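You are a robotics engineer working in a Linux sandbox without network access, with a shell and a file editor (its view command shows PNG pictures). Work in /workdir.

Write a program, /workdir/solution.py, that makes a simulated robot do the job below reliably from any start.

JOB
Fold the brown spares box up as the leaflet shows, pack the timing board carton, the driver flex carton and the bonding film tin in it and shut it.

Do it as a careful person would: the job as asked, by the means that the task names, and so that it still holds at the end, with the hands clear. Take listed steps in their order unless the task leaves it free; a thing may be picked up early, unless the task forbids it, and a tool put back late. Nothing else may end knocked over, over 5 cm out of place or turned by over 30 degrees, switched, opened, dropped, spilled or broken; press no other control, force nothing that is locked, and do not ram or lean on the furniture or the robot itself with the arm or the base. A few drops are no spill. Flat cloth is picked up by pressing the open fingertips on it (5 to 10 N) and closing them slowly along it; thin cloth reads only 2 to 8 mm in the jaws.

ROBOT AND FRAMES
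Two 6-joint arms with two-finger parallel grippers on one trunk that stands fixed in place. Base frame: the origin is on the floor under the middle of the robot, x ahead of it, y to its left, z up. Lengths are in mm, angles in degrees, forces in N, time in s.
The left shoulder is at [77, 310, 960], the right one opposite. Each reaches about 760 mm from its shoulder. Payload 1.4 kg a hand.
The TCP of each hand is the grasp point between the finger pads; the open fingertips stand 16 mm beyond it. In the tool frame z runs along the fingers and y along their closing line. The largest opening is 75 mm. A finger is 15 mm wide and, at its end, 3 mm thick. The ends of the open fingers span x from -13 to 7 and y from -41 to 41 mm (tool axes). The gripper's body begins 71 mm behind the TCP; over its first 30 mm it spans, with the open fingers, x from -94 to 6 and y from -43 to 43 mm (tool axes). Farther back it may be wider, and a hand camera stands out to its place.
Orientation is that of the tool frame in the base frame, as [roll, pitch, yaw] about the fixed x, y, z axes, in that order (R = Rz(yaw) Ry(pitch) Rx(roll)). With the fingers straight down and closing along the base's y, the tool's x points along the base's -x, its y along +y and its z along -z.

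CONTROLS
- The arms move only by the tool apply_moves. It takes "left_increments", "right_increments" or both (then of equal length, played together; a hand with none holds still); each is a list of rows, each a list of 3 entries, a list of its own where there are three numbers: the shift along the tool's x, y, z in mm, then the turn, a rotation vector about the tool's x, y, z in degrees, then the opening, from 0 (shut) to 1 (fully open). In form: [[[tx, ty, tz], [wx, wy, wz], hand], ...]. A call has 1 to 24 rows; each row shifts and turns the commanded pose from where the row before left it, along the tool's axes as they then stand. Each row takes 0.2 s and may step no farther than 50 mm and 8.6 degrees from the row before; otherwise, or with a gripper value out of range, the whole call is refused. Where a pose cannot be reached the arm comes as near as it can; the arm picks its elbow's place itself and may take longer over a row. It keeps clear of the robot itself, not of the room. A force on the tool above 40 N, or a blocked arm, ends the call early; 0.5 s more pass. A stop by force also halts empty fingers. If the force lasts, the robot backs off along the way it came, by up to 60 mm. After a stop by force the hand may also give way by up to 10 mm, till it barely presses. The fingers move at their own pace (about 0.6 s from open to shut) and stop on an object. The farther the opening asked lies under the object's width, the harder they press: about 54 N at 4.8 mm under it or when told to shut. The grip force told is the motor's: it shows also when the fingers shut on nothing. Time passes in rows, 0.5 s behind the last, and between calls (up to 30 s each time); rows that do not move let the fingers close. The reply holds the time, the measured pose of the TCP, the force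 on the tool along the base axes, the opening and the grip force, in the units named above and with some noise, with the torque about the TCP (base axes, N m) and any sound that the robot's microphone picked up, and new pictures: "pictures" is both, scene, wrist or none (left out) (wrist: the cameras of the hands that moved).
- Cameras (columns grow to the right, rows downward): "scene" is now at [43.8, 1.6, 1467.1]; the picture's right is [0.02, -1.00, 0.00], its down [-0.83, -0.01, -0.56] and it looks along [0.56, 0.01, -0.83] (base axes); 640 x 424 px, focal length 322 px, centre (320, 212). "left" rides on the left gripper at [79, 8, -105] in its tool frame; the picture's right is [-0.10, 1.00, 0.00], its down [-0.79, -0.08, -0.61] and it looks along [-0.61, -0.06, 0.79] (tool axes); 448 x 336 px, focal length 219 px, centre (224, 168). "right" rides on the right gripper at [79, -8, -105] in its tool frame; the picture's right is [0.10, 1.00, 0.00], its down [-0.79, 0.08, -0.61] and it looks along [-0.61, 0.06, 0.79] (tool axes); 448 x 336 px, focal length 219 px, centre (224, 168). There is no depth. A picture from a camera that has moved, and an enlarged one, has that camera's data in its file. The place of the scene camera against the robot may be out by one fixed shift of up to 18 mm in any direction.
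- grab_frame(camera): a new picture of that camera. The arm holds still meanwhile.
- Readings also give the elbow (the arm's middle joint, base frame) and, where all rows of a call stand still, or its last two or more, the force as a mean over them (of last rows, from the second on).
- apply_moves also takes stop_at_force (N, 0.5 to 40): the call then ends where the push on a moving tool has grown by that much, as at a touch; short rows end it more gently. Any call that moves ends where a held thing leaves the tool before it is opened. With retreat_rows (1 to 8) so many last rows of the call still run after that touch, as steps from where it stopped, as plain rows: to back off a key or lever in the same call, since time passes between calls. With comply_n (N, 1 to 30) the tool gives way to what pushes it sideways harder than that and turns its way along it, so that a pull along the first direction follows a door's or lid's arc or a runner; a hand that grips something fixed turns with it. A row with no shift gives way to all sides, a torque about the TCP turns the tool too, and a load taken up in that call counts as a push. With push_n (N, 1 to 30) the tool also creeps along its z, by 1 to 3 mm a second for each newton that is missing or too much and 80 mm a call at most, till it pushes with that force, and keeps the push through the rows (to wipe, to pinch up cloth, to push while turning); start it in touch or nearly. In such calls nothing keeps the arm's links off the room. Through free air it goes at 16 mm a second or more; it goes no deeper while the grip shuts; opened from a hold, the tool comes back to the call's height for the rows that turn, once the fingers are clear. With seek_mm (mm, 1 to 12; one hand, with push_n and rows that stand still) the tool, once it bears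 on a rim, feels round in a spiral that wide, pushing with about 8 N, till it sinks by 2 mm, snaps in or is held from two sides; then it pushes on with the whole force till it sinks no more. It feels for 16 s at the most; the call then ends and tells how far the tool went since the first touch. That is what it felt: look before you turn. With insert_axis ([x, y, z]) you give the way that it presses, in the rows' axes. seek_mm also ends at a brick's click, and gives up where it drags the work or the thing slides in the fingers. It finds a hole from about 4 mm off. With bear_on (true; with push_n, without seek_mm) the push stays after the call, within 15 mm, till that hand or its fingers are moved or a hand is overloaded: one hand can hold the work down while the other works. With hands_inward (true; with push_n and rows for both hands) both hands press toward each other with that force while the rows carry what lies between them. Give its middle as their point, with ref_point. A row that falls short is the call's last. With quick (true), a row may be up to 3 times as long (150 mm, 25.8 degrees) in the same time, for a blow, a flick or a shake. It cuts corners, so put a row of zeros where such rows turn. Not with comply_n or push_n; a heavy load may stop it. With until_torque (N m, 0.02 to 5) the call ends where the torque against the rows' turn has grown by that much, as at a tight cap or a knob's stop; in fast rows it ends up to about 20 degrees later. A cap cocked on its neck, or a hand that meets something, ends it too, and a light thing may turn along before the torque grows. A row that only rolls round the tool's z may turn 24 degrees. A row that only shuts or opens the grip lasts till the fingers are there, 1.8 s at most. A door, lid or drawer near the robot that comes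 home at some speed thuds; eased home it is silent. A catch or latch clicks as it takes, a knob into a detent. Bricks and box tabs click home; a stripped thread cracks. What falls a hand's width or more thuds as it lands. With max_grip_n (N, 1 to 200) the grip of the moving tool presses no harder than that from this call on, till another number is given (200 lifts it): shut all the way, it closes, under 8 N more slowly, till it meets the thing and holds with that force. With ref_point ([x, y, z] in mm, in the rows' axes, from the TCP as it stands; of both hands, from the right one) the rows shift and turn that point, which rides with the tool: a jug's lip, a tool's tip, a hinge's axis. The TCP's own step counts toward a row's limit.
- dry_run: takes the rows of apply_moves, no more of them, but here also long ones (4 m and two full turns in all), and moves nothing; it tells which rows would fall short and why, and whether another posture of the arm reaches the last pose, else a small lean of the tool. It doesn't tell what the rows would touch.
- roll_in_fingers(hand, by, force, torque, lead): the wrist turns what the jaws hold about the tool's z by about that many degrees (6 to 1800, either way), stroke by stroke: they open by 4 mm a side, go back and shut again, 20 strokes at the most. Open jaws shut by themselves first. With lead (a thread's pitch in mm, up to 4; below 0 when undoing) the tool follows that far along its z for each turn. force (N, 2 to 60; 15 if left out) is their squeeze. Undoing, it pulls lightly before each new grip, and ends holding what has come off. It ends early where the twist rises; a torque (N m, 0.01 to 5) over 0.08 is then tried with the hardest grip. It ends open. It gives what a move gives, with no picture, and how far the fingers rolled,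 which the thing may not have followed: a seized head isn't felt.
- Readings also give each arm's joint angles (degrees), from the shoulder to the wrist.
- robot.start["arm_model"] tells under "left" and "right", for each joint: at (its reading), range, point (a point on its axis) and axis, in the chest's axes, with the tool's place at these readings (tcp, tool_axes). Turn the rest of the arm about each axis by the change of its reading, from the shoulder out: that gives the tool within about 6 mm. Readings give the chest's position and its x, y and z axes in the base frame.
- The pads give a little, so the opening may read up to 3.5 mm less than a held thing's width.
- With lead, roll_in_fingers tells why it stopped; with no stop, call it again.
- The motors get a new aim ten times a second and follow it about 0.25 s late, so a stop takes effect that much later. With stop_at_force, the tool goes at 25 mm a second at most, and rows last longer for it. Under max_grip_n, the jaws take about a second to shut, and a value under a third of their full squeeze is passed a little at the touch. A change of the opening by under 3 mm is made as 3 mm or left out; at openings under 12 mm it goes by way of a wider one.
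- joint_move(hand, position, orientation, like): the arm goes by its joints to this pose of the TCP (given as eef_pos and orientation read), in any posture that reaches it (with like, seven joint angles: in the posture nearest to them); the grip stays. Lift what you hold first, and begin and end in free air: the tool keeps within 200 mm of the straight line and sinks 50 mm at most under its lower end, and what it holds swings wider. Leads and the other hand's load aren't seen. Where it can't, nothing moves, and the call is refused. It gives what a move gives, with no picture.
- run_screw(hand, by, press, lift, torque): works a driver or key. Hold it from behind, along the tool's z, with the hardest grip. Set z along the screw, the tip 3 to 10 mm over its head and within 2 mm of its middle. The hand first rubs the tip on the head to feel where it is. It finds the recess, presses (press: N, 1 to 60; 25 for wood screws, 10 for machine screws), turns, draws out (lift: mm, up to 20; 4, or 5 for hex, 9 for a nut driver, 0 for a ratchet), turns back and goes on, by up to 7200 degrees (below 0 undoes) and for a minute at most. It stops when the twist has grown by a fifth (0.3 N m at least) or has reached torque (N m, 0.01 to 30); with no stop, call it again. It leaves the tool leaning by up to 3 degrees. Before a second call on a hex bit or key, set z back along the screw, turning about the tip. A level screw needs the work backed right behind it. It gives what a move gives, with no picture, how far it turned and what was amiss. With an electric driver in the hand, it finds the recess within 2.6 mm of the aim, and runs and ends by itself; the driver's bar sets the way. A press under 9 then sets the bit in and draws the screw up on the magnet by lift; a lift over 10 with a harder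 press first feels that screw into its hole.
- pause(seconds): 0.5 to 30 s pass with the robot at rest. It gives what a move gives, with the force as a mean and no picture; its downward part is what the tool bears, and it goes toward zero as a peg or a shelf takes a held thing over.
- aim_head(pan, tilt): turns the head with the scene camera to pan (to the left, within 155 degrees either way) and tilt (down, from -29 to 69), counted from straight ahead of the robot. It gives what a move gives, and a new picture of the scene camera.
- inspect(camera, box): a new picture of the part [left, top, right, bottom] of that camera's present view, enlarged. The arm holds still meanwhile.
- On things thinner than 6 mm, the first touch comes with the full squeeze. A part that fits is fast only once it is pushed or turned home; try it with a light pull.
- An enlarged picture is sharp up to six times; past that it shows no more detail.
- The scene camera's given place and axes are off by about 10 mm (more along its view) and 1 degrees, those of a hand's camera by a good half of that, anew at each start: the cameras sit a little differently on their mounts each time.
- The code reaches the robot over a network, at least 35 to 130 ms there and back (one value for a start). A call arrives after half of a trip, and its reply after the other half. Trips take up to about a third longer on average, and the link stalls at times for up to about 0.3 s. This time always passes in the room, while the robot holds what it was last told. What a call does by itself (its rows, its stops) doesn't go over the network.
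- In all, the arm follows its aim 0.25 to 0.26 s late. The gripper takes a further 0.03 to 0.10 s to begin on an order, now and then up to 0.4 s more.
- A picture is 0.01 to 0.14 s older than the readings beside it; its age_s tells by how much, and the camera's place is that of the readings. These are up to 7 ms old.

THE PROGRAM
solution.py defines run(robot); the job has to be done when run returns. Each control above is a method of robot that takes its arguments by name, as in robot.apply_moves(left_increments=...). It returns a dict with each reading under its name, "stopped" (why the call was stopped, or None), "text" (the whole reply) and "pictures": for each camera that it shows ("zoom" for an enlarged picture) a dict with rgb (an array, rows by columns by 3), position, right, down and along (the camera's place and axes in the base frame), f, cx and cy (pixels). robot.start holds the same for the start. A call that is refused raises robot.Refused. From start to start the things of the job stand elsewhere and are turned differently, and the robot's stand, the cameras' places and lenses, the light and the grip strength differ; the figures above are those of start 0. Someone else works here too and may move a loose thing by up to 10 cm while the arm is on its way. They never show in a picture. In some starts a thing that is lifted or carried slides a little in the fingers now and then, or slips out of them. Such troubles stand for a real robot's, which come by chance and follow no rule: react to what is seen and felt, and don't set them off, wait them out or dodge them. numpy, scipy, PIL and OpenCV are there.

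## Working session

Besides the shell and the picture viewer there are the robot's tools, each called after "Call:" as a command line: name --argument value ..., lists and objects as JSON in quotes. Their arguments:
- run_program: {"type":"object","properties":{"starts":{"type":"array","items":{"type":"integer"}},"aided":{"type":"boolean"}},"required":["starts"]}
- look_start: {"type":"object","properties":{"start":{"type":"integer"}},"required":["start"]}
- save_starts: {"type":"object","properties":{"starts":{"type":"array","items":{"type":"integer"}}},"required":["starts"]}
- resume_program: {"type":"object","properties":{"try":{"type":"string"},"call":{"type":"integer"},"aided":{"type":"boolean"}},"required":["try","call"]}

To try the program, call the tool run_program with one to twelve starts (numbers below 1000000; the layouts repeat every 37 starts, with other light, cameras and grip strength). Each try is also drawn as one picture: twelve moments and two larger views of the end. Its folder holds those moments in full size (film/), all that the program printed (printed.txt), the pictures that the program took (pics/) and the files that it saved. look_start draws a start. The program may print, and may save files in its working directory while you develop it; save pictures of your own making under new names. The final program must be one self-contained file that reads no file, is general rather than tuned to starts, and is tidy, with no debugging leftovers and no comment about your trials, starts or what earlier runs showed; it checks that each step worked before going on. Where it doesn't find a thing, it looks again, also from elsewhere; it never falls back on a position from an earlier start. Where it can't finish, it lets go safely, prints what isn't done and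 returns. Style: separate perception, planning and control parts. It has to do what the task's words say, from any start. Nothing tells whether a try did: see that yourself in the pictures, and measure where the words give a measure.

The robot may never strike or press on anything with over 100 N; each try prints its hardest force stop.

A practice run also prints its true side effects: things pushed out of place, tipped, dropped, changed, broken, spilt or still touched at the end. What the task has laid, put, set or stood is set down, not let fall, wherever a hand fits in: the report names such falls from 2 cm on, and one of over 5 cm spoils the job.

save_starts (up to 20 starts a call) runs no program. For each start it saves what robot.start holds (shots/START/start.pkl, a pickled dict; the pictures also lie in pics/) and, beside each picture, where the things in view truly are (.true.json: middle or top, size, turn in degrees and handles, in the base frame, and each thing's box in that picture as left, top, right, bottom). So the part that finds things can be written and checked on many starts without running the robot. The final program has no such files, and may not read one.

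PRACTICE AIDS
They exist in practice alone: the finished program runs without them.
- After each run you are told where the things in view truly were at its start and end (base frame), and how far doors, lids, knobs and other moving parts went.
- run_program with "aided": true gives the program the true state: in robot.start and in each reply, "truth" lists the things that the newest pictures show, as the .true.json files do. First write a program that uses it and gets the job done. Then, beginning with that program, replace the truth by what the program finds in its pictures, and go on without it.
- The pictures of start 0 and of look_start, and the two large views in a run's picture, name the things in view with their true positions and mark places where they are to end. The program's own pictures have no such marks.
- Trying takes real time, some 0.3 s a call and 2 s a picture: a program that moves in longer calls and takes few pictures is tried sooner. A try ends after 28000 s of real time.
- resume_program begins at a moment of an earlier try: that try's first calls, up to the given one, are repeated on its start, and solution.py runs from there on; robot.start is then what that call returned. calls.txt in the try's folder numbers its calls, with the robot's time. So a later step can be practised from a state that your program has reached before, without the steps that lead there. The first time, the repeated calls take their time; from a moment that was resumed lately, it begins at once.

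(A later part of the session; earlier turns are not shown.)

```bash
cd /workdir; cat src2/job.py
```

```text
from plan import *

# =============================================================================
# The job: moves that all its steps share
# =============================================================================

FRONT_WALL = 8.7    # its thickness once it is rolled


class Hands:
    def __init__(self, robot):
        self.rig = Rig(robot)
        self.arms = self.rig.arms
        self.bench = Bench(self.rig)
        self.holder = None      # the side whose hand holds a wall of the box
        self.grip = None        # that hand's pose in the box's frame

    def go(self, steps):
        """Takes hands through free air to their steps, given by side."""
        obstacles = self.bench.obstacles()
        self.rig.play({side: transit(self.arms[side], step, obstacles) for side, step in steps.items()})
        for side in steps:
            if length(self.arms[side].miss) > 18:
                self.rig.synchronise(side)

    def approach(self, steps):
        """As go, towards the box while it lies loose."""
        self.go(steps)
        if self.bench.box_has_moved():
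            raise Trouble('the box has been moved')

    def is_parked(self, side):
        return length((self.arms[side].aim - parking_pose(side, self.bench.table))[:3, 3]) < 40

    def park(self, *sides):
        steps = {side: Step(parking_pose(side, self.bench.table), point=TIP) for side in sides if not self.is_parked(side)}
        if steps:
            self.go(steps)

    def look(self, *free):
        """Clears the view, finds the box and measures these creases."""
        self.park(*SIDES)
        self.bench.find_box(*free)

    def press_on(self, side, pose, push):
        self.rig.move(side, Step(drawn_back(pose, 6), 0, point=TIP), stride=15)
        self.rig.move(side, Step(raised(pose, -3)), Step(pose, push=push), stride=4)

    def let_up(self, side, pose, distance=70):
        self.rig.move(side, Step(push=-8 * Z), Step(raised(pose, -2), push=NO_PUSH), Step(raised(pose, 4)),
                      Step(drawn_back(pose, distance)), stride=25)

    def take_wall(self, side, grip, thickness, force):
        pose = self.bench.box @ grip
        self.approach({side: Step(raised(pose, 57), thickness + 30, point=TIP)})
        self.rig.move(side, Step(raised(pose, 42), thickness + 20))
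        self.rig.settle(side, within=2.5)
        self.rig.move(side, Step(pose), stride=15)
        self.rig.grip(side, force, thickness, 'the wall')
        self.holder, self.grip = side, grip

    def leave_wall(self):
        side, self.holder = self.holder, None
        pose = self.bench.box @ self.grip
        self.rig.move(side, Step(pose, push=NO_PUSH, point=TIP), Step(opening=self.arms[side].width + 18), Step(), Step(),
                      Step(raised(pose, 58)))

    def follow_holder(self):
        self.bench.box = box_under(self.arms[self.holder].pose, self.grip, self.bench.table)

    def station(self, name):
        return station(name, self.bench.folds, self.bench.room, self.bench.table)

    def carry(self, goal, *free):
        """Slides the box to the goal by the wall that is held, and sees how it then lies in the hand."""
        bench, side = self.bench, self.holder
        way = sliding_way(bench.box, goal, bench.folds, bench.room)
        self.rig.move(side, *[Step(raised(box, 2) @ self.grip, push=NO_PUSH) for box in way], stride=14)
        self.rig.settle(side)
        self.follow_holder()
        bench.find_box(*free)
        if not is_near(bench.box, box_under(self.arms[side].pose, self.grip, bench.table), 10, 4):
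            self.holder = None
            raise Trouble('the box has slid in the fingers')
        self.grip = inverse(bench.box) @ box_under(self.arms[side].aim, self.grip, bench.table) @ self.grip

    def back_off(self):
        """Stops pushing, sets the box level, lets go and draws back."""
        for side in sorted(SIDES, key=lambda side: side == self.holder):
            arm = self.arms[side]
            with suppress(Trouble):
                if side == self.holder:
                    self.follow_holder()
                    self.leave_wall()
                elif not self.is_parked(side):
                    self.rig.move(side, Step(push=NO_PUSH), Step(opening=min(arm.width + 14, FULL_OPENING)), Step(), Step())
                    self.rig.move(side, Step(drawn_back(arm.aim, 60)), stride=15)


# =============================================================================
# The job: getting ready
# =============================================================================

def find_blank(hands):
    hands.go({side: Step(parking_pose(side, hands.bench.table)) for side in SIDES})
    for side in SIDES:
        hands.rig.synchronise(side)
    hands.bench.find_blank()
    hands.look()


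def calibrate(hands, side):
    """Learns an arm's errors from pictures of the flat blank that its hand takes in varied postures."""
    arm, box, sightings = hands.arms[side], hands.bench.box, []
    for pose in survey_poses(arm, side, box):
        with suppress(Trouble):     # any posture that the arm gets to will do
            hands.go({side: Step(pose, FULL_OPENING)})
        camera, covariance, fitting = locate_camera(hands.rig.hand_view(side), box)
        if fitting > 90:
            sightings.append((arm.reading, arm.command, camera, covariance))
            if len(sightings) in (1, 3):
                arm.calibrate(sightings)
    hands.look()
    if len(sightings) < 7 or not is_near(box, hands.bench.box, 2, 0.7):
        raise Trouble('the blank was not seen often enough in one place')
    if arm.calibrate(sightings) > 1.5:
        raise Trouble('the pictures of the blank do not agree')


def draw_into_place(hands):
    """Slides the flat blank, stroke by stroke, to where its sides are folded."""
    bench = hands.bench
    for _ in range(9):
        if is_near(bench.box, hands.station('sides'), 10, 4):
            return
        make_way(hands)
        ways = [stroke_way(bench.box, hands.station('sides'), bench.room, share) for share in (1, 0.6, 0.3)]
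        strokes = ((way, drag_stroke(hands.arms, way, bench.room)) for way in ways)
        way, stroke = next((each for each in strokes if each[1]), (None, None))
        if stroke is None:
            raise Trouble('the blank lies out of reach')
        drag(hands, stroke)
        bench.box = way[-1]
        hands.look()
    raise Trouble('the blank does not follow the fingers')


def drag(hands, stroke):
    hands.approach({side: Step(raised(poses[0], 25), 0, point=TIP) for side, poses in stroke.items()})
    steps = {}
    for side, poses in stroke.items():
        steps[side] = [Step(raised(poses[0], 5)), Step(poses[0], push=-7 * Z)]
        for first, last in zip(poses, poses[1:]):
            way = last[:3, 3] - first[:3, 3]
            steps[side].append(Step(last, push=7 * (0.45 * way / max(length(way), 1.0) - Z)))
        steps[side] += [Step(push=-2 * Z), Step(raised(poses[-1], 20), push=NO_PUSH)]
    hands.rig.move_both(steps, stride=12)


# =============================================================================
# The job: folding the tray
# =============================================================================

def fold_side(hands, side):
    """Folds a side over while the other hand holds the base down."""
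    rig, bench, name = hands.rig, hands.bench, ('side', side)
    if bench.folds[name] > 52:
        return
    jaws = Jaws(bench.box @ crease_frame(name), -side)
    outer, _, inner = jaws.fingers()
    hold = fingertip_on(bench.box, -side, 45, 0, CARD, 30)
    flat = bench.folds[name] < 15
    hands.approach({side: inner(-24, 20, -4, 75) if flat else outer(62, 12, -30, 60),
                    -side: Step(shift(55 * Z - 70 * jaws.outward) @ hold, 0)})
    if flat:
        prise_side(hands, side, jaws)
    rig.move_both({side: [outer(55, 4, -30, 42)], -side: [Step(raised(hold, 12))]})
    hands.press_on(-side, hold, 3 * jaws.outward - 20 * Z)
    rig.move(side, outer(53, -1, -30, 42), outer(42, -1, -30, 42, (-6, 0)), stride=5)
    rig.move(side, outer(36, 8, -30, 42, (-6, 1)), outer(23, 20, -8, 42, (-6, 0)), stride=5)
    rig.move(side, outer(0, 25, 3, 42, (-5, 0)), outer(-22, 20, -3, 42, (-7, -3)), stride=8)
    rig.move(side, outer(12, 30, -5, 42), outer(30, 60, -10, 42), stride=10)
    hands.let_up(-side, hold)
    bench.folds[name] = 68
    hands.look(name)
    if bench.folds[name] <= 52:
        raise Trouble('the side has not stayed up')


def prise_side(hands, side, jaws):
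    """Lifts a side's edge off the table: one finger presses the base, the other bites on the edge, the hand rocks."""
    rig = hands.rig
    outer, _, inner = jaws.fingers()
    rig.move(side, inner(-24, 9, -4, 75))
    rig.settle(side, within=2)
    rig.move(side, inner(-24, 0, -4, 75), inner(-24, CARD, -4, 75, (0, -14)), stride=4)
    rig.move(side, inner(-24, CARD, -4, 69, (0, -14), 55), max_grip_n=6)
    width = hands.arms[side].width
    rig.move(side, inner(-24, CARD, -3, width, (-3, -21), width - 18), max_grip_n=14)
    rig.move(side, inner(-24, CARD, 24, width - 6, (-3, -21), width - 18), turn=6)
    rig.move(side, inner(-24, CARD, 22, 75, (0, -12)), inner(-24, CARD + 6, 10, 75), outer(57, 8, -30, 60), turn=6)


def set_sides(hands):
    """Bends both sides far over and holds them there, so that they spring back no farther than upright."""
    rig, bench = hands.rig, hands.bench
    names = [('side', side) for side in SIDES]
    jaws = {side: Jaws(bench.box @ crease_frame(('side', side)), -side) for side in SIDES}

    def step(side, x, z, push=(0, 0)):
        return jaws[side].step(0, x, z, -15, 0, push)

    def heights():
        return np.array([jaws[side].place(hands.arms[side].pose)[1] for side in SIDES])

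    hands.approach({side: step(side, 42, 60) for side in SIDES})
    rig.move_both({side: [step(side, 38, 32)] for side in SIDES})
    rig.settle(*SIDES, within=2)
    rig.move_both({side: [step(side, 22, 32, (-1, 0)), step(side, 4, 33, (-4, 0)), step(side, -20, 27, (-7, -3))]
                   for side in SIDES}, stride=8)
    first, forces, end = heights(), np.full(2, 13.0), rig.clock + 18
    while rig.clock < end:
        rig.move_both({side: [step(side, -22, 24, (-6, -force)), Step(), Step(), Step()] for side, force in zip(SIDES, forces)})
        sunk = first - heights()
        forces = np.clip(forces + 1.5 * (sunk < 3.5) - 4 * (sunk > 4.2), 4, 20)
    rig.move_both({side: [step(side, -18, 27, (-4, -2)), step(side, 14, 34), step(side, 26, 65)] for side in SIDES}, stride=10)
    bench.folds.update(with_walls(88, -13, -13))
    hands.look(*names)
    if min(bench.folds[name] for name in names) < 78:
        raise Trouble('the sides do not stand upright')


def fold_ears(hands, side):
    """Folds both ears of a side in, while the other hand holds the lid down."""
    bench = hands.bench
    goal = ear_station(hands.arms, bench.box, bench.folds, bench.room, side)
    if goal is not bench.box:
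        make_way(hands, goal)
        hands.take_wall(LEFT, side_wall_grip(LEFT), CARD, 25)
        hands.carry(goal)
        hands.leave_wall()
    hold = lid_hold(bench.box, -side)
    hands.approach({-side: Step(drawn_back(hold, 65), 0)})
    hands.press_on(-side, hold, -12 * Z)
    for ear in ears_to_fold(bench.folds, side):
        fold_ear(hands, side, ear)
    hands.let_up(-side, hold)
    hands.look()


def fold_ear(hands, side, ear):
    rig, box, folds = hands.rig, hands.bench.box, hands.bench.folds
    sweep = ear_sweep(hands.arms[side], box, ear, folds[ear])
    if sweep is None:
        raise Trouble('the ear lies out of reach')
    first, lean, most = sweep
    at, reach = partial(ear_pinch, box, ear), partial(ear_reach, box, ear, folds[ear], first, lean)
    hands.go({side: reach(back=35)})
    rig.move(side, reach(), stride=10)
    rig.move(side, at(first, 24, lean=lean, radius=33), at(first, 12, lean=lean), stride=8, max_grip_n=25)
    rig.grip(side, 25, CARD, 'the ear')
    folds[ear] = max(first, 20)
    rig.move(side, *[at(angle, push=1, lean=np.interp(angle, (first, 110), (lean, 15)))
                     for angle in np.linspace(first, most, 22)[1:]], turn=7.5)
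    folds[ear] = 60
    rig.check_grip(side, CARD, 'the ear')
    rig.wait(12)
    rig.move(side, *[at(angle) for angle in np.linspace(most, 87, 11)[1:]], turn=7.5)
    rig.move(side, at(87, 18), Step(), at(87, 18, back=45), stride=12)
    folds[ear] = TRAY[ear]


def fold_front(hands):
    """Raises the front wall, rolls its inner half over the ears and presses the tabs into their slots."""
    bench = hands.bench
    if bench.folds['front'] > 80:
        return
    make_way(hands)
    hands.take_wall(LEFT, side_wall_grip(LEFT), CARD, 25)
    hands.carry(hands.station('front'))
    curled = bench.folds['top'] + bench.folds['inner'] > 55
    if curled:
        catch_front(hands)
    else:
        raise_front(hands)
    bench.folds.update(front=52, top=40, inner=20)
    roll_front(hands, 60 if curled else 76)
    latch_front(hands)
    bench.folds.update(front=90, top=90, inner=90)
    hands.look('front')
    if bench.folds['front'] <= 80:
        bench.folds.update(top=45, inner=45)
        raise Trouble('the front wall has sprung open')


def front_jaws(hands):
    return Jaws(hands.bench.box @ crease_frame('front', 20), -1, -15)


def side_wall_pressed(hands):
    """The left hand pressing the box on the table against the right hand's push."""
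    return Step(hands.bench.box @ raised(hands.grip, -8), push=4 * front_jaws(hands).outward - 20 * Z)


def raise_front(hands):
    """The left hand lifts the box a little, so that the right fingers get under the front wall and push it up."""
    rig, bench, box, grip, jaws = hands.rig, hands.bench, hands.bench.box, hands.grip, front_jaws(hands)
    middle, out = jaws.fingers()[1], jaws.outward
    hands.go({RIGHT: middle(115, 40, -22, 0)})
    if bench.folds['front'] < 20:
        lifted = box @ turn_about(279 * Y, X, -5.5) @ turn_about(-86.5 * X, Y, -6) @ raised(grip, -8)
        rig.move_both({LEFT: [Step(lifted)], RIGHT: [middle(111, 9, -22, 0)]}, stride=10)
        rig.settle(RIGHT, within=3)
        rig.move_both({LEFT: [Step(push=out), Step(push=5 * out)],
                       RIGHT: [middle(87, 8, -22, 0, (-1, 0)), middle(86, 8, -22, 0, (-6, 0))]}, stride=8)
    rig.move_both({LEFT: [Step(box @ raised(grip, -6), push=5 * out - 4 * Z), side_wall_pressed(hands)],
                   RIGHT: [middle(86, 9, -22, 0, (-6, 3)), middle(85, 12, -22, 0, (-6, 4))]}, stride=5)
    rig.move(RIGHT, middle(71, 36, -22, 0, (-5, 2)), middle(50, 64, -22, 0, (-3, 0)), middle(22, 76, -30, 0, (-3, 0)), stride=7)
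    hands.follow_holder()
    bench.folds.update(front=66, top=8, inner=8)
    bench.find_box('front', turn=15)
    if bench.folds['front'] < 45:
        raise Trouble('the front wall has not come up')


def catch_front(hands):
    """Brings the right hand before a front wall that has been rolled once and has sprung open."""
    hands.go({RIGHT: front_jaws(hands).step(INNER, 45, 60, -42, 44)})
< truncated lines 329-393 >
...ds['flap'] < 38 or min(bench.folds[wing] for wing in WINGS) < 72:
        raise Trouble('the lid has sprung back too far')


def raise_back(hands):
    """Tips the box so that the lid comes off the table, pinches the lid and bends the back wall upright."""
    rig, bench, box, grip = hands.rig, hands.bench, hands.bench.box, hands.grip
    rest = max(bench.folds['back'], 0)
    tip = max(27 - rest, 0)
    rig.move(RIGHT, *[Step(tipped(box, part * tip) @ raised(grip, 1)) for part in (1 / 3, 2 / 3, 1)])
    hands.go({LEFT: lid_pinch(tipped(box, tip), rest, opening=60, back=80)})
    rig.move(LEFT, lid_pinch(tipped(box, tip), rest, opening=60), stride=15)
    rig.grip(LEFT, 40, CARD, 'the lid')
    way = [(tipped(box, min(tip, angle)), max(rest, slope), lift)
           for angle, slope, lift in ((27, 0, 0), (24, 5, 2), (21, 10, 4), (18, 15, 5), (12, 24, 5), (6, 33, 5), (0, 42, 5))]
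    way += [(box, slope, 5 + max(0, slope - 75) / 30) for slope in np.linspace(48, 90, 8)]
    rig.move_both({RIGHT: [counter_hold(pose, grip, slope, lift) for pose, slope, lift in way],
                   LEFT: [lid_pinch(pose, slope, -max(0, slope - 78) / 2, push=lift) for pose, slope, lift in way]})
    rig.wait(5)
    rig.move(LEFT, *[lid_pinch(box, slope, push=(slope - 48) / 10) for slope in np.linspace(80, 48, 5)])
    rig.move_both({LEFT: [lid_pinch(box, 48, opening=30), Step(), lid_pinch(box, 48, opening=40, back=85)],
                   RIGHT: [Step(box @ grip, push=-6 * Z, point=TIP), Step(), Step()]})
    bench.folds['back'] = 45
    bench.find_box('back')
    if bench.folds['back'] < 30:
        raise Trouble('the back wall has not stayed up')


def fold_wing(hands, side):
    rig, folds = hands.rig, hands.bench.folds
    at = partial(wing_pinch, hands.bench.box, side)
    rest, first = max(folds['back'], 42), max(folds['wing', side], 0)
    come_to_lid(hands, at(rest, first, 44, back=85))
    rig.move(LEFT, at(rest, first, 44), stride=15)
    rig.grip(LEFT, 25, CARD, 'the wing')
    rig.move(LEFT, *[at(50, angle) for angle in np.linspace(first, 160, 23)[1:]], turn=7.5)
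    rig.check_grip(LEFT, CARD, 'the wing')
    rig.wait(10)
    rig.move(LEFT, *[at(50, angle) for angle in np.linspace(160, 90, 11)[1:-1]], at(rest, 90), turn=7.5)
    rig.move(LEFT, at(rest, 90, 18), Step(), at(rest, 90, 18, back=85), stride=18)
    folds['wing', side] = 90


def fold_flap(hands):
    """Lowers the lid while it bends the flap, to stay within the wrist's reach, and then raises it again."""
    rig, folds = hands.rig, hands.bench.folds
    at = partial(flap_pinch, hands.bench.box)
    rest, first = folds['back'], folds['flap']
    come_to_lid(hands, at(rest, first, 50, back=45))
    rig.move(LEFT, at(rest, first, 50), stride=15)
    rig.grip(LEFT, 25, CARD, 'the flap')
    rig.move(LEFT, *[at(max(rest - angle / 2, 12), angle) for angle in np.linspace(first, 108, 16)[1:]], turn=7.5)
    rig.check_grip(LEFT, CARD, 'the flap')
    rig.move(LEFT, *[at(*pair) for pair in np.linspace((12, 108), (55, 44), 9)[1:]], at(46, 48), at(38, 52))
    rig.move(LEFT, at(38, 52, 20), Step(), at(38, 52, 20, back=40), stride=12)
    folds.update(back=37, flap=52)


def come_to_lid(hands, step):
    if hands.is_parked(LEFT):
        hands.go({LEFT: step})
    else:
        hands.rig.move(LEFT, step, stride=25, turn=7.5)


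# =============================================================================
# The job: the items
# =============================================================================

def find_item(hands, item):
    """Finds an item with the scene camera, or else from above with a hand's camera."""
    bench = hands.bench
    if bench.find_item(item):
        return bench.items[item]
    for side in SIDES:
        for pose in lookout_poses(side, bench.table):
            hands.go({side: Step(pose, FULL_OPENING)})
            view = hands.rig.hand_view(side)
            if any(bench.spot_item(view, item, bench.resting_place(place)) for place in item_candidates(view, item, bench.table)):
                hands.park(side)
                return bench.items[item]
        hands.park(side)
    raise Trouble(f'the {item.name} is nowhere to be seen')


def make_way(hands, by_way_of=None):
    """Sets aside each item that lies where the box has yet to go."""
    bench = hands.bench
    footprint = Footprint(bench.box, bench.folds, bench.room, by_way_of)
    for item in ITEMS:
        glimpse = item_candidates(hands.rig.head, item, bench.table)[0]
        if item not in bench.items or length(glimpse - bench.items[item][:3, 3]) > 20:
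            find_item(hands, item)
    for item in sorted(ITEMS, key=lambda each: -abs(bench.items[each][1, 3])):
        for attempt in range(5):
            if footprint.distance(apply(bench.items[item], item.points)).min() > 22:
                break
            if attempt == 4:
                raise Trouble(f'the {item.name} is in the way')
            others = {other: pose for other, pose in bench.items.items() if other is not item}
            try:
                transfer(hands, item, free_places(item, bench.items[item], others, footprint, bench.room))
            except Trouble as trouble:
                print(f'While setting the {item.name} aside: {trouble}.')
                hands.back_off()
            hands.look()
            find_item(hands, item)


def pack(hands, item):
    find_item(hands, item)
    if not hands.bench.is_packed(item):
        transfer(hands, item, item.berths(hands.bench.box))
        hands.look()
        find_item(hands, item)
    if not hands.bench.is_packed(item):
        raise Trouble(f'the {item.name} does not lie in its place')


def transfer(hands, item, targets):
    """Takes an item from where it was seen to one of the target poses."""
    bench = hands.bench
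    grasp, target = choose_grasp(hands.arms, item, bench.items[item], targets, bench.box, bench.obstacles(but=item))
    place = pick(hands, grasp)
    try:
        set_down(hands, grasp, target)
    except Trouble:
        if hands.arms[grasp.side].width > grasp.width - 6:
            set_down(hands, grasp, place)
        raise


def pick(hands, grasp):
    """Looks at the item once more from just above it, and grips it. Returns its pose."""
    rig, bench, side, item = hands.rig, hands.bench, grasp.side, grasp.item
    place = bench.items[item]
    hands.go({side: grasp.step(place, 50, FULL_OPENING)})
    if not bench.spot_item(rig.hand_view(side), item, place[:3, 3]):
        raise Trouble(f'the {item.name} is no longer there')
    seen = bench.items[item]
    turn = 0 if item.round else wrap(yaw_of(seen) - yaw_of(place), item.symmetry)
    if apart(place, seen)[0] > 15 or abs(turn) > 15:
        raise Trouble(f'the {item.name} has been moved')
    place = level(*seen[:3, 3], yaw_of(place) + turn)
    rig.move(side, grasp.step(place, 22, grasp.width + grasp.PLAY), Step(), stride=15)
    rig.settle(side)
    rig.move(side, grasp.step(place, 0, grasp.width + grasp.PLAY), stride=8)
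    rig.settle(side, within=2)
    rig.grip(side, 18, grasp.width, f'the {item.name}')
    return place


def set_down(hands, grasp, target):
    """Carries the item that is held to the target and lets go of it once it rests there."""
    rig, bench, side, item = hands.rig, hands.bench, grasp.side, grasp.item
    arm = hands.arms[side]
    now = box_under(arm.aim, grasp.pose, bench.table)
    way = carrying_way(item, now, target, bench.box, bench.obstacles(but=item))
    rig.move(side, *[grasp.step(pose) for pose in way], stride=14)
    rig.check_grip(side, grasp.width, f'the {item.name}')
    rig.move(side, grasp.step(target, 24), stride=12)
    rig.settle(side)
    rig.move(side, grasp.step(target, 4), grasp.step(target, -1, push=2), stride=7)
    if arm.miss[2] > 9:
        raise Trouble(f'the {item.name} has met something')
    rig.move(side, grasp.step(target, 0, grasp.width + grasp.PLAY - 2), Step(), Step())
    bench.items[item] = target
    rig.move(side, grasp.step(target, 58, grasp.width + grasp.PLAY - 2), stride=15)


# =============================================================================
# The job: shutting the box
# =============================================================================

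def shut_box(hands):
    bench = hands.bench
    if bench.folds['back'] + bench.folds['lid'] < 160:
        hands.take_wall(RIGHT, front_wall_grip(0), FRONT_WALL, 60)
        hands.carry(hands.station('shut'), 'back', 'lid', 'flap')
        straddle = partial(lid_straddle, lid_jaws(hands)[0])
        swing_lid_over(hands, straddle)
        if not any(tuck_flap(hands, straddle) for _ in range(3)):
            raise Trouble('the flap does not go in')
    else:
        hands.approach({RIGHT: lid_jaws(hands)[1].step(0, -12, 82, -8, 16)})
    press_lid(hands)
    bench.folds.update(SHUT)
    hands.look('back', 'lid', 'flap')
    if bench.folds['back'] + bench.folds['lid'] < 173 or bench.folds['flap'] < 35:
        raise Trouble('the lid is not down')


def lid_jaws(hands):
    """The left jaws across the back wall and the right ones across the front wall."""
    return Jaws(hands.bench.box @ crease_frame('back'), 1, 12), Jaws(hands.bench.box @ crease_frame('front'), -1)


def swing_lid_over(hands, straddle):
    """The left fingers push the back wall upright and the lid over, till the flap hangs above the front wall."""
    rig, folds = hands.rig, hands.bench.folds
    back, front = lid_jaws(hands)
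    behind, stop = partial(lid_push, back), front.fingers()[0]
    slope, bend = folds['back'], max(folds['lid'], 0)
    rake, over = max(slope + bend - 22, 10), max(bend, 17)
    last_rake = max(20, over + 3)
    rig.move(LEFT, behind(slope, bend, 60, offset=(125, 130 - bend)), behind(slope, bend, rake + 10, offset=(125, 30)),
             behind(slope, bend, rake, offset=(90, 0)), stride=25, turn=7.5, max_grip_n=25)
    rig.move(LEFT, behind(slope, bend, rake, offset=11 * direction(slope + bend - 70)), stride=15)
    rig.move(LEFT, *[behind(angle, bend, each, 1.5) for angle, each in np.linspace((slope, rake), (90, last_rake), 7)],
             behind(90, (bend + over) / 2, last_rake, 4), behind(90, over, last_rake, 4), stride=12)
    widths = np.linspace(0, straddle(over, 4, 0).opening, 9)[1:]
    rig.move(LEFT, *[behind(90, over, last_rake - 2, 4, opening=width) for width in widths], straddle(over, 4, 0))
    hands.holder = None
    rig.move(RIGHT, stop(1.4, 12, 0, 22, (-3, 0)), Step(), stop(1.4, 36, 0, 22, (-3, 0)), stop(1.4, 36, -55, 26, (-4, 0)), turn=7)
    rig.move_both({LEFT: [straddle(max(angle, over), 4, 0) for angle in (25, 35, 45, 50)],
                   RIGHT: [stop(1.4, 36, -55, 26, (-force, 0)) for force in (4, 3.5, 2.5, 2)]})
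    rig.move(RIGHT, front.step(0, 35, 55, -55, 26))


def tuck_flap(hands, straddle):
    """The right hand bends the flap in and leads it inside the front wall while the lid comes down. Tells whether it is in."""
    rig, bench, ajar = hands.rig, hands.bench, 62
    rig.move_both({LEFT: [straddle(ajar, 3.5, 0)], RIGHT: [shoehorn(lid_jaws(hands)[1], (40, 120))]})
    bench.folds.update(back=90, lid=ajar)
    bench.find_box('lid', 'flap', turn=15)
    front, bend, rest = lid_jaws(hands)[1], bench.folds['lid'], min(bench.folds['flap'], 80)
    horn = partial(shoehorn, front)
    above = horn(flap_spot(bend, rest) + (6, 18))
    rig.move(RIGHT, above, stride=12)
    rig.settle(RIGHT, within=2)
    way = [(ajar, 3.5, flap_spot(bend, angle) + (2, 0), push) for angle, push in np.linspace((rest, 0), (100, 4.5), 5)]
    way += [(70, 5, (-15, 62), 5), (74, 6, (-14, 50), 5), (76, 7, (-17, 48), 8)]
    rig.move_both({LEFT: [straddle(angle, on_lid, 0.55 * push) for angle, on_lid, _, push in way],
                   RIGHT: [horn(place, push) for *_, place, push in way]}, stride=6)
    rig.move(LEFT, straddle(81, 10, 4.5), Step(), stride=5)
    x, z = front.place(hands.arms[RIGHT].pose)
    if hands.arms[LEFT].miss[2] > 3.5 or x > -3 or z > 55:
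        rig.move_both({LEFT: [straddle(ajar, 2, 3), straddle(ajar, 2, 0)],
                       RIGHT: [horn(flap_spot(ajar, 95), 4), horn((30, 105))]}, stride=8)
        return False
    rig.move_both({LEFT: [straddle(81, 5, 3), straddle(81, 3, 0), straddle(81, 2.5, 0)],
                   RIGHT: [horn((-15, 50), 4), horn((2, 78)), front.step(0, -12, 82, -8, 16)]}, stride=8)
    bench.folds.update(SHUT)
    return True


def press_lid(hands):
    """Presses the lid's front edge down flush with the top of the front wall."""
    back, front = lid_jaws(hands)
    middle = front.fingers()[1]
    hands.rig.move(RIGHT, middle(-12, 47, -8, 16, (0, -3)), middle(-12, 47, -8, 16, (0, -9)), stride=8)
    if not hands.is_parked(LEFT):
        loose = lid_straddle(back, 88, 0, 0)
        hands.rig.move(LEFT, loose, Step(drawn_back(loose.pose, 60)))
    hands.rig.move(RIGHT, middle(-12, 50, -8, 16), middle(20, 100, -30, 16))


# =============================================================================
# The job as a whole
# =============================================================================

TRIES = 4


def job_steps():
    """Each step's name, what does it, and the creases that may stand at any angle if it goes wrong."""
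    sides = [('side', side) for side in SIDES]
    steps = [('find the box', find_blank, None)]
    steps += [(f'calibrate the {HANDS[side]} arm', partial(calibrate, side=side), []) for side in SIDES]
    steps += [('find the free part of the table', lambda hands: hands.bench.take_bearings(), []),
              ('draw the blank into place', draw_into_place, [])]
    steps += [(f'fold the {HANDS[side]} side up', partial(fold_side, side=side), [('side', side)]) for side in SIDES]
    steps += [('set the sides upright', set_sides, sides)]
    steps += [(f'fold the {HANDS[side]} ears in', partial(fold_ears, side=side), []) for side in (RIGHT, LEFT)]
    steps += [('roll the front wall', fold_front, ['front', 'inner']),
              ('fold the back wall and the lid', fold_lid, ['back', 'flap', *WINGS])]
    steps += [(f'pack the {item.name}', partial(pack, item=item), []) for item in ITEMS]
    return steps + [('shut the box', shut_box, ['back', 'lid', 'flap'])]


def attempt(hands, name, step, creases):
    """Tries a step, and after trouble looks and tries again. Tells whether it is done."""
    for earlier in range(TRIES):
        try:
            if earlier and creases is not None:
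                hands.look(*creases)
            step(hands)
            return True
        except Trouble as trouble:
            print(f'While trying to {name}: {trouble}.')
            hands.back_off()
    return False


def run(robot):
    hands = Hands(robot)
    steps = job_steps()
    while steps and attempt(hands, *steps[0]):
        steps.pop(0)
    with suppress(Trouble):
        hands.park(*SIDES)
    print('Not done: ' + ', '.join(name for name, *_ in steps) + '.' if steps else 'The box is folded, packed and shut.')
```

```bash
cd /workdir; sed -n 325,396p src2/job.py
```

```text
def catch_front(hands):
    """Brings the right hand before a front wall that has been rolled once and has sprung open."""
    hands.go({RIGHT: front_jaws(hands).step(INNER, 45, 60, -42, 44)})
    hands.rig.move(LEFT, side_wall_pressed(hands))


def roll_front(hands, height):
    """One finger leads the wall's upper half over and down, while the other comes to stand behind the wall."""
    rig, arm, jaws = hands.rig, hands.arms[RIGHT], front_jaws(hands)
    outer, _, inner = jaws.fingers()
    x = jaws.place(arm.pose, INNER, arm.width)[0]
    rig.move(RIGHT, inner(x, height, -42, 44, (-2, 0)), turn=4, stride=8, max_grip_n=15)
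    rig.steer(RIGHT, inner(-2, height, -42, 44, (-4, 0)), inner(-16, (height + 64) / 2, -42, 44, (-6, -3)),
              inner(-27, 61, -42, 44, (-5, -5)))
    rig.steer(RIGHT, outer(1.4, 33, -35, 41, (-6, -5)), outer(1.4, 35, -15, 36, (-5, -5)), outer(1.4, 32, 0, 32, (-5, -4)),
              outer(1.4, 26, 0, 26, (-4, -3)), outer(1.4, 22, 0, 19, (-4, -1)), outer(1.4, 20, 0, 14, (-3, 0)),
              axes=[Z], most=4)
    rig.move(RIGHT, Step(opening=0), max_grip_n=25)
    rig.move(RIGHT, jaws.step(0, jaws.place(arm.pose)[0], 19, 0, 0, (0, -4)))
    rig.check_grip(RIGHT, FRONT_WALL, 'the rolled wall')


def latch_front(hands):
    """The left fingers press on the rolled wall, while the right ones work its tabs to and fro till they click home."""
    rig, jaws = hands.rig, front_jaws(hands)
    hands.leave_wall()
    x, z = jaws.place(hands.arms[RIGHT].pose)
    top = fingertip_on(hands.bench.box, LEFT, 62, -70 - x, CARD + 46, 22)
    rig.move(LEFT, Step(drawn_back(top, 25), 0), stride=15)
    rig.move(LEFT, Step(drawn_back(top, 8)))
    rig.settle(LEFT, within=2)
    rig.move(LEFT, Step(raised(top, -2)), Step(push=13 * (top[:3, 2] - Z)), Step(), stride=3)
    clicks = rig.clicks
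    for opening, force in ((14, 12), (0, 7), (14, 12), (0, 25), (17, 12), (0, 7), (14, 12)):
        rig.move(RIGHT, jaws.step(0, x, z, 0, 0, opening=opening), max_grip_n=force)
        rig.move(RIGHT, Step())
        if rig.clicks > clicks:
            break
    rig.move(RIGHT, Step(opening=30))
    hands.let_up(LEFT, top, 12)
    rig.move_both({LEFT: [Step(drawn_back(top, 70))], RIGHT: [jaws.step(0, x, 70, 0, 30)]})


# =============================================================================
# The job: folding the lid
# =============================================================================

WINGS = [('wing', RIGHT), ('wing', LEFT)]


def fold_lid(hands):
    """The right hand holds the front wall; the left raises the back wall and folds the lid's wings and flap in."""
    bench = hands.bench
    make_way(hands)
    hands.take_wall(RIGHT, front_wall_grip(-30), FRONT_WALL, 60)
    hands.carry(hands.station('lid'))
    if bench.folds['back'] < 30:
        raise_back(hands)
    for wing in WINGS:
        if bench.folds[wing] < 72:
            fold_wing(hands, wing[1])
    if bench.folds['flap'] < 38:
        fold_flap(hands)
    hands.park(LEFT)
    hands.carry(hands.station('front'), 'back')
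    hands.leave_wall()
    hands.look('back', 'flap', *WINGS)
    if bench.folds['back'] < 25 or bench.folds['flap'] < 38 or min(bench.folds[wing] for wing in WINGS) < 72:
        raise Trouble('the lid has sprung back too far')
```

```bash
cd /workdir; cat src2/ctl.py
```

```text
from see import *

# =============================================================================
# Control
# =============================================================================

HANDS = {LEFT: 'left', RIGHT: 'right'}
JOINTS = [0, 1, 3, 4, 5, 6]                                 # the readings that belong to driven joints
LAG = np.array([0.22, 0.95, 0.45, 0.5, 0.57, 0.42])          # how far friction holds each joint back
STIFFNESS = np.radians([80, 80, 80, 10, 10, 10]) * 1000     # of the motors, N mm per degree
FLEX = np.array([0.06, 0.05, 0.1, 0.4, 0.4, 0.4]) / 1000    # beyond the motors, degrees per N mm
PLAY = np.array([0.15, 0.0, 0.0, 0.05, 0.05, 0.05])         # of the gears, to either side
TIP = np.array([0.5, 0.0, 16.0])                            # between the ends of the fingers, in the tool frame
FULL_OPENING = 75.0
FINGER = np.vstack([cuboid((-5.5, 6.5), (0, 3), (16,)), cuboid((-80, 6.5), (0, 26), (-71,))])
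PALM = np.vstack([cuboid((-94, 6), (-45, 45), (-71, -101)), cuboid((-84, -4), (-40, 40), (-190,))])
CAMERA_ARM = cuboid((0, 95), (-24, 24), (-90, -125))
NO_PUSH = np.zeros(3)
TRUNK_CORNER = np.array([159.0, 859.0])                     # x and z of the upper front edge of the robot's stand
# The balls that the robot keeps off its stand: their centres in the tool frame, their radii, and which finger they ride on.
BALL_CENTRES = np.array([[81, 0, -127]] + 2 * [[-71, 0, -80], [-19, 0, -45], [-2, 0, 0]], float)
BALL_RADII = np.array([30] + 2 * [48, 40, 24])
BALL_FINGERS = np.array([0, 1, 1, 1, -1, -1, -1])


def joint_angles(reply, hand):
    return np.array(reply[hand + '_joint angles'])[JOINTS]


def told_pose(reply, hand):
    rotation = Rotation.from_euler('xyz', reply[hand + '_orientation'], degrees=True).as_matrix()
    return frame(rotation, reply[hand + '_eef_pos'])


class Chain:
    """The kinematics of an arm as its controller has them."""

    def __init__(self, start, hand):
        model = start['arm_model'][hand]
        chest = Z * round(start['chest position'][2])
        self.zero = np.array(model['at'])[JOINTS]
        self.low, self.high = np.array(model['range'])[JOINTS].T
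        self.points = np.array(model['point'])[JOINTS] + chest
        self.axes = np.array(model['axis'])[JOINTS]
        self.tool = frame(orthonormal(*model['tool_axes']), model['tcp'] + chest)

    def links(self, angles):
        """The tool's pose, and a point and the axis of each joint."""
        pose, points, axes = np.eye(4), [], []
        for point, axis, angle in zip(self.points, self.axes, angles - self.zero):
            points.append(apply(pose, point))
            axes.append(pose[:3, :3] @ axis)
            pose = pose @ turn_about(point, axis, angle)
        return pose @ self.tool, np.array(points), np.array(axes)

    def pose(self, angles):
        return self.links(angles)[0]

    def solve(self, target, angles):
        """The joint angles near the given ones that reach the target, or None."""
        scale = np.array([1, 1, 1, 3, 3, 3.0])
        for _ in range(60):
            pose, points, axes = self.links(angles)
            error = np.r_[target[:3, 3] - pose[:3, 3], rotvec(target[:3, :3] @ pose[:3, :3].T)] * scale
            if np.abs(error).max() < 0.02:
                return angles
            slopes = np.vstack([np.radians(np.cross(axes, pose[:3, 3] - points).T), axes.T]) * scale[:, None]
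            change = np.linalg.solve(slopes.T @ slopes + 0.01 * np.eye(6), slopes.T @ error)
            angles = np.clip(angles + change * min(1, 20 / np.abs(change).max()), self.low, self.high)
        return None

    def trunk_margin(self, angles, opening):
        centres = apply(self.pose(angles), BALL_CENTRES + np.outer(BALL_FINGERS, Y * opening / 2))
        return (np.linalg.norm(np.maximum(centres[:, ::2] - TRUNK_CORNER, 0), axis=1) - BALL_RADII).min()

    def joint_margin(self, angles):
        return min(*(angles - self.low), *(self.high - angles), angles[2] - 30)

    def torques(self, angles, point, force):
        """The joint torques with which this point of the tool pushes with this force."""
        pose, points, axes = self.links(angles)
        return np.cross(axes, apply(pose, point) - points) @ force

    def weight_torques(self, angles):
        """The joint torques that carry the arm's own weight."""
        pose, points, axes = self.links(angles)
        middles = (points[1:4] + points[2:5]) / 2
        centres = [*middles, apply(pose, [-44, 0, -150]), apply(pose, [-35, 0, -90])]
        torques = np.zeros(6)
        for link, (centre, weight) in enumerate(zip(centres, (13.7, 9.8, 4.4, 3.9, 6.9)), 2):
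            torques[:link] += weight * np.cross(axes[:link], centre - points[:link])[:, 2]
        return torques


class Step:
    """What an arm is to do at one moment. What is left out stays as it was."""

    def __init__(self, pose=None, opening=None, push=None, point=None, angles=None):
        self.pose = pose            # of the tool
        self.opening = opening      # of the fingers
        self.push = push            # the force with which the tool is to push
        self.point = point          # the point of the tool that pushes
        self.angles = angles        # of the joints, worked out from the pose

    def towards(self, other, part, angles):
        """The step that lies this part of the way to another one."""
        def blend(mine, its):
            return mine if its is None else mine + (np.asarray(its, float) - mine) * part
        return Step(None, blend(self.opening, other.opening), blend(self.push, other.push),
                    blend(self.point, other.point), angles)


class Arm:
    """One soft arm: where it truly is, and the command that brings it to a pose with a push."""

    def __init__(self, start, hand):
        self.hand = hand
        self.chain = Chain(start, hand)
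        self.camera = inverse(told_pose(start, hand)) @ View(start['pictures'][hand]).pose
        self.offsets = np.zeros(6)          # true joint angles less their readings
        self.mount = np.eye(4)              # true place of the arm's foot against its told one
        self.lens = np.eye(4)               # true place of the hand camera against its told one
        self.read(start)
        self.goal = Step(opening=self.width, point=TIP)
        self.forget_command()

    def read(self, reply):
        """Takes the joint angles from the told pose, which is given more finely than they are."""
        coarse = joint_angles(reply, self.hand)
        fine = self.chain.solve(told_pose(reply, self.hand), coarse)
        self.width = reply[self.hand + '_grip_width']
        self.reading = coarse if fine is None or np.abs(fine - coarse).max() > 0.3 else fine

    def forget_command(self):
        """Takes the present readings as the command, as the robot does after a stop."""
        self.command = self.reading.copy()
        self.lead = np.zeros(6)             # against the friction
        self.trim = np.zeros(6)             # against the error that was left
        self.goal = Step(None, self.goal.opening, NO_PUSH, self.goal.point, self.angles)

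    def slack(self, angles, strain):
        """How far the links lie beyond the readings when the command leads these by the strain."""
        friction = np.clip(strain, -LAG, LAG)
        torques = self.chain.weight_torques(angles) + STIFFNESS * (strain - friction)
        return self.offsets - FLEX * torques - PLAY * friction / LAG

    @property
    def angles(self):
        return self.reading + self.slack(self.reading, self.command - self.reading)

    @property
    def pose(self):
        return self.pose_at(self.angles)

    @property
    def aim(self):
        return self.pose_at(self.goal.angles)

    @property
    def miss(self):
        """How far the pushing point is from its goal."""
        return apply(self.pose, self.goal.point) - apply(self.aim, self.goal.point)

    def pose_at(self, angles):
        return self.mount @ self.chain.pose(angles)

    def fingers(self):
        """The corners of each finger."""
        return [apply(self.pose, (FINGER + Y * self.width / 2) * [1, way, 1]) for way in (1, -1)]

    def solids(self):
        """The corners of convex solids that enclose the arm and the hand."""
        joints = apply(self.mount, self.chain.links(self.angles)[1])[:, None] + cuboid(*[(-45, 45)] * 3)
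        links = [np.vstack(pair) for pair in zip(joints[1:], joints[2:])]
        return links + [apply(self.pose, PALM), apply(self.pose, CAMERA_ARM)] + self.fingers()

    def solve(self, pose, near, opening=0.0):
        angles = self.chain.solve(inverse(self.mount) @ pose, near)
        return angles if angles is not None and self.chain.trunk_margin(angles - self.offsets, opening) > 0 else None

    def line(self, steps, stride=20.0, turn=5.0, rise=4.0, last=None, least=1):
        """A path along straight lines through the steps, by at most this stride, turn and rise of force a row."""
        path = [last or self.goal]
        for step in steps:
            first = path[-1]
            start = self.pose_at(first.angles)
            end = start if step.pose is None else step.pose
            count = max(least, steps_between(start, end, stride, turn))
            if step.push is not None:
                count = max(count, int(np.ceil(length(step.push - first.push) / rise)))
            for k in range(1, count + 1):
                row = first.towards(step, k / count, None)
                row.angles = self.solve(between(start, end, k / count), path[-1].angles, row.opening)
                if row.angles is None:
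                    raise Trouble(f'the {self.hand} hand cannot reach {end[:3, 3].round()}')
                path.append(row)
        return path[1:]

    def rest_of(self, path):
        """The part of a path that lies ahead."""
        return path[np.argmin([length(step.angles - self.angles) for step in path]):]

    def command_for(self, step):
        """The command for the next step: it leads by the friction and by the push."""
        change = step.angles - self.goal.angles
        self.lead = np.clip(self.lead + 6 * change, -LAG, LAG)
        self.trim *= 0.97 ** np.abs(change).max()
        self.goal = step
        strain = self.lead + self.trim + self.chain.torques(step.angles, step.point, step.push) / STIFFNESS
        command = step.angles - self.slack(step.angles, strain) + strain
        return np.clip(command, self.chain.low + 0.1, self.chain.high - 0.1)

    def correct(self):
        """Changes lead and trim so that the joints make up what they still lack."""
        lack = self.goal.angles - self.angles
        pose, points, axes = self.chain.links(self.angles)
        levers = np.linalg.norm(np.cross(axes, apply(pose, self.goal.point) - points), axis=1)
        lacking = np.abs(np.radians(lack)) * levers > 0.5
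        sliding = np.sign(lack) * self.lead > 0.5 * LAG
        self.trim += np.where(lacking & sliding, 0.8 * lack, 0)
        self.trim[lacking & ~sliding] = 0
        self.lead = np.where(lacking & ~sliding, np.sign(lack) * LAG * 0.7, self.lead)

    def push_lacking(self, axes):
        """The further push, along these axes, that would bring the pushing point to its goal."""
        levers = np.array([self.chain.torques(self.goal.angles, self.goal.point, axis) for axis in axes])
        compliance = np.radians(levers / STIFFNESS) @ levers.T
        return -np.linalg.solve(compliance, axes @ self.miss) @ axes

    def rows_needed(self, command):
        return steps_between(self.chain.pose(self.command), self.chain.pose(command), 44, 7.6)

    def rows(self, command, count):
        """That many rows of apply_moves, which lead to the command."""
        poses = [self.chain.pose(self.command + (command - self.command) * k / count) for k in range(count + 1)]
        self.command = command
        twists = [twist_of(inverse(first) @ last) for first, last in zip(poses, poses[1:])]
        opening = float(np.clip(self.goal.opening / FULL_OPENING, 0, 1))
        return [[twist[:3].tolist(), twist[3:].tolist(), opening] for twist in twists]

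    def calibrate(self, sightings):
        """Fits the arm's errors to sightings (reading, command, true pose of the camera, its covariance)."""
        spread = np.r_[[3.0] * 6, 6, 6, 6, 0.7, 0.7, 0.7, 15, 15, 15, 1, 1, 2]
        self.offsets = np.zeros(6)
        angles = [reading + self.slack(reading, command - reading) for reading, command, *_ in sightings]
        noise = np.diag([0.3, 0.3, 0.3, 0.1, 0.1, 0.1]) ** 2
        whiteners = [np.linalg.inv(np.linalg.cholesky(covariance + noise)) for *_, covariance in sightings]

        def mount(errors):
            return shift(self.chain.points[0]) @ nudge(errors[12:]) @ shift(-self.chain.points[0])

        def misses(errors):
            foot, lens = mount(errors), self.camera @ nudge(errors[6:12])
            twists = [whitener @ twist_of(inverse(seen) @ foot @ self.chain.pose(q + errors[:6]) @ lens)
                      for q, whitener, (_, _, seen, _) in zip(angles, whiteners, sightings)]
            return np.r_[np.ravel(twists), errors / spread]

        errors = least_squares(misses, np.zeros(18), x_scale=spread, max_nfev=6).x
        fit = least_squares(misses, errors, x_scale=spread, loss='soft_l1', f_scale=2, max_nfev=10)
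        self.offsets, self.lens, self.mount = fit.x[:6], nudge(fit.x[6:12]), mount(fit.x)
        self.goal.angles = self.angles
        return float(np.median(np.abs(fit.fun[:-18])))


class Rig:
    """Both arms and the cameras."""

    def __init__(self, robot):
        self.robot = robot
        self.arms = {side: Arm(robot.start, hand) for side, hand in HANDS.items()}
        self.casts = {camera: colour_cast(picture) for camera, picture in robot.start['pictures'].items()}
        self.head = None                    # the latest wide view of the scene camera
        self.head_error = np.eye(4)         # true pose of that camera against its told one
        self.clock = robot.start['clock']
        self.clicks = 0

    def note(self, reply):
        self.clock = reply['clock']
        self.clicks += (reply.get('heard') or '').count('click')
        for arm in self.arms.values():
            arm.read(reply)
        return reply

    def synchronise(self, side):
        """Makes the robot's command and the one kept here the same, by a move to a stated pose."""
        arm = self.arms[side]
        pose = arm.chain.pose(arm.command)
        orientation = Rotation.from_matrix(pose[:3, :3]).as_euler('xyz', degrees=True)
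        try:
            self.note(self.robot.joint_move(hand=arm.hand, position=pose[:3, 3].tolist(), orientation=orientation.tolist(),
                                            like=np.insert(arm.command, 2, 0).tolist()))
        except self.robot.Refused:
            arm.forget_command()

    def play(self, paths, **options):
        """Runs the arms together along their paths, given by side."""
        rows = {self.arms[side]: [] for side in paths}
        held = {arm: arm.width for arm in rows if arm.goal.opening == 0 and arm.width > 1.5}
        for k in range(max(map(len, paths.values()))):
            commands = {arm: arm.command_for(path[min(k, len(path) - 1)]) for arm, path in zip(rows, paths.values())}
            count = max(arm.rows_needed(command) for arm, command in commands.items())
            for arm, command in commands.items():
                rows[arm] += arm.rows(command, count)
        for first in range(0, max(map(len, rows.values())), 24):
            increments = {arm.hand + '_increments': each[first:first + 24] for arm, each in rows.items()}
            try:
                reply = self.note(self.robot.apply_moves(**increments, **options))
                hitch = reply['stopped'] or ('out of reach' if 'out of reach' in reply['text'] else None)
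            except self.robot.Refused as refusal:
                hitch = str(refusal)
            if hitch:
                rest = {side: arm.rest_of(paths.get(side, [arm.goal])) for side, arm in self.arms.items()}
                for side in SIDES:
                    self.arms[side].forget_command()
                for side in SIDES:
                    self.synchronise(side)
                if any(arm.width < width / 2 for arm, width in held.items()):
                    raise Trouble('a thing has slipped out of the fingers')
                if 'left the tool' not in hitch:
                    raise Trouble(f'a move was cut short ({hitch})')
                return self.play(rest)      # only a panel has slid from between fingers that were guiding it

    def move(self, side, *steps, stride=20.0, turn=5.0, **options):
        self.play({side: self.arms[side].line(steps, stride, turn)}, **options)

    def move_both(self, steps, stride=20.0, turn=5.0):
        """Moves the hands through their steps, given by side, so that they reach each step together."""
        paths = {side: [self.arms[side].goal] for side in steps}
        for together in zip(*steps.values()):
            count = max(len(self.arms[side].line([step], stride, turn, last=paths[side][-1]))
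                        for side, step in zip(steps, together))
            for side, step in zip(steps, together):
                paths[side] += self.arms[side].line([step], last=paths[side][-1], least=count)
        self.play({side: path[1:] for side, path in paths.items()})

    def steer(self, side, *steps, axes=np.eye(3), stride=6.0, most=7.0):
        """Follows the steps against an uncertain resistance, mending the push along these axes after each short move."""
        arm, extra = self.arms[side], np.zeros(3)
        for row in arm.line(steps, stride):
            row.push = row.push + extra
            self.play({side: [row]})
            extra = extra + 0.7 * arm.push_lacking(np.array(axes))
            extra *= most / max(length(extra), most)

    def settle(self, *sides, within=1.2):
        """Corrects the commands till the hands, in free air, are at their goals."""
        for _ in range(4):
            astray = [side for side in sides if length(self.arms[side].miss) > within]
            if not astray:
                return
            for side in astray:
                self.arms[side].correct()
            self.play({side: [self.arms[side].goal] for side in astray})

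    def grip(self, side, force, thickness, what):
        """Shuts the fingers with this force and checks that something of this thickness is between them."""
        self.move(side, Step(opening=0), max_grip_n=force)
        if abs(self.arms[side].width - thickness) > 4:
            self.move(side, Step(), Step())
        self.check_grip(side, thickness, what)

    def check_grip(self, side, thickness, what):
        if not max(1.0, thickness - 6) < self.arms[side].width < thickness + 6:
            raise Trouble(f'the {HANDS[side]} hand does not hold {what}')

    def wait(self, seconds):
        self.note(self.robot.pause(seconds=seconds))

    def turn_head(self, pan, tilt):
        self.note(self.robot.aim_head(pan=pan, tilt=tilt))

    def picture(self, camera):
        return View(self.robot.grab_frame(camera=camera)['pictures'][camera], self.casts[camera])

    def hand_view(self, side):
        """A picture of this hand's camera, with the camera's true pose."""
        arm = self.arms[side]
        view = self.picture(arm.hand)
        view.pose = arm.pose @ arm.camera @ arm.lens
        view.hide(arm.fingers(), 12)
        return view

    def from_head(self, view, pose):
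        view.pose = pose
        view.hide([solid for arm in self.arms.values() for solid in arm.solids()], round(view.focal / 120))
        return view

    def scene_view(self):
        view = self.picture('scene')
        self.head = self.from_head(view, self.head_error @ view.pose)
        return self.head

    def close_view(self, points, margin):
        """An enlarged picture of the scene camera that shows these points with a margin in mm."""
        pixels = self.head.project(points[:, None] + cuboid((-margin, margin), (-margin, margin), (0,))).reshape(-1, 2)
        size = np.array(self.head.rgb.shape[1::-1], float)
        half = size / 2 * min(1.0, (np.ptp(pixels, axis=0) / size).max())
        middle = np.clip((pixels.min(0) + pixels.max(0)) / 2, half, size - half)
        box = [int(round(edge)) for edge in (*(middle - half), *(middle + half))]
        picture = self.robot.inspect(camera='scene', box=box)['pictures']['zoom']
        return self.from_head(View(picture, self.casts['scene']), self.head.pose)

    def shift_world(self, correction):
        """Moves the frame in which all places are given."""
        self.head_error = correction @ self.head_error
        self.head.pose = correction @ self.head.pose
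        for arm in self.arms.values():
            arm.mount = correction @ arm.mount
```

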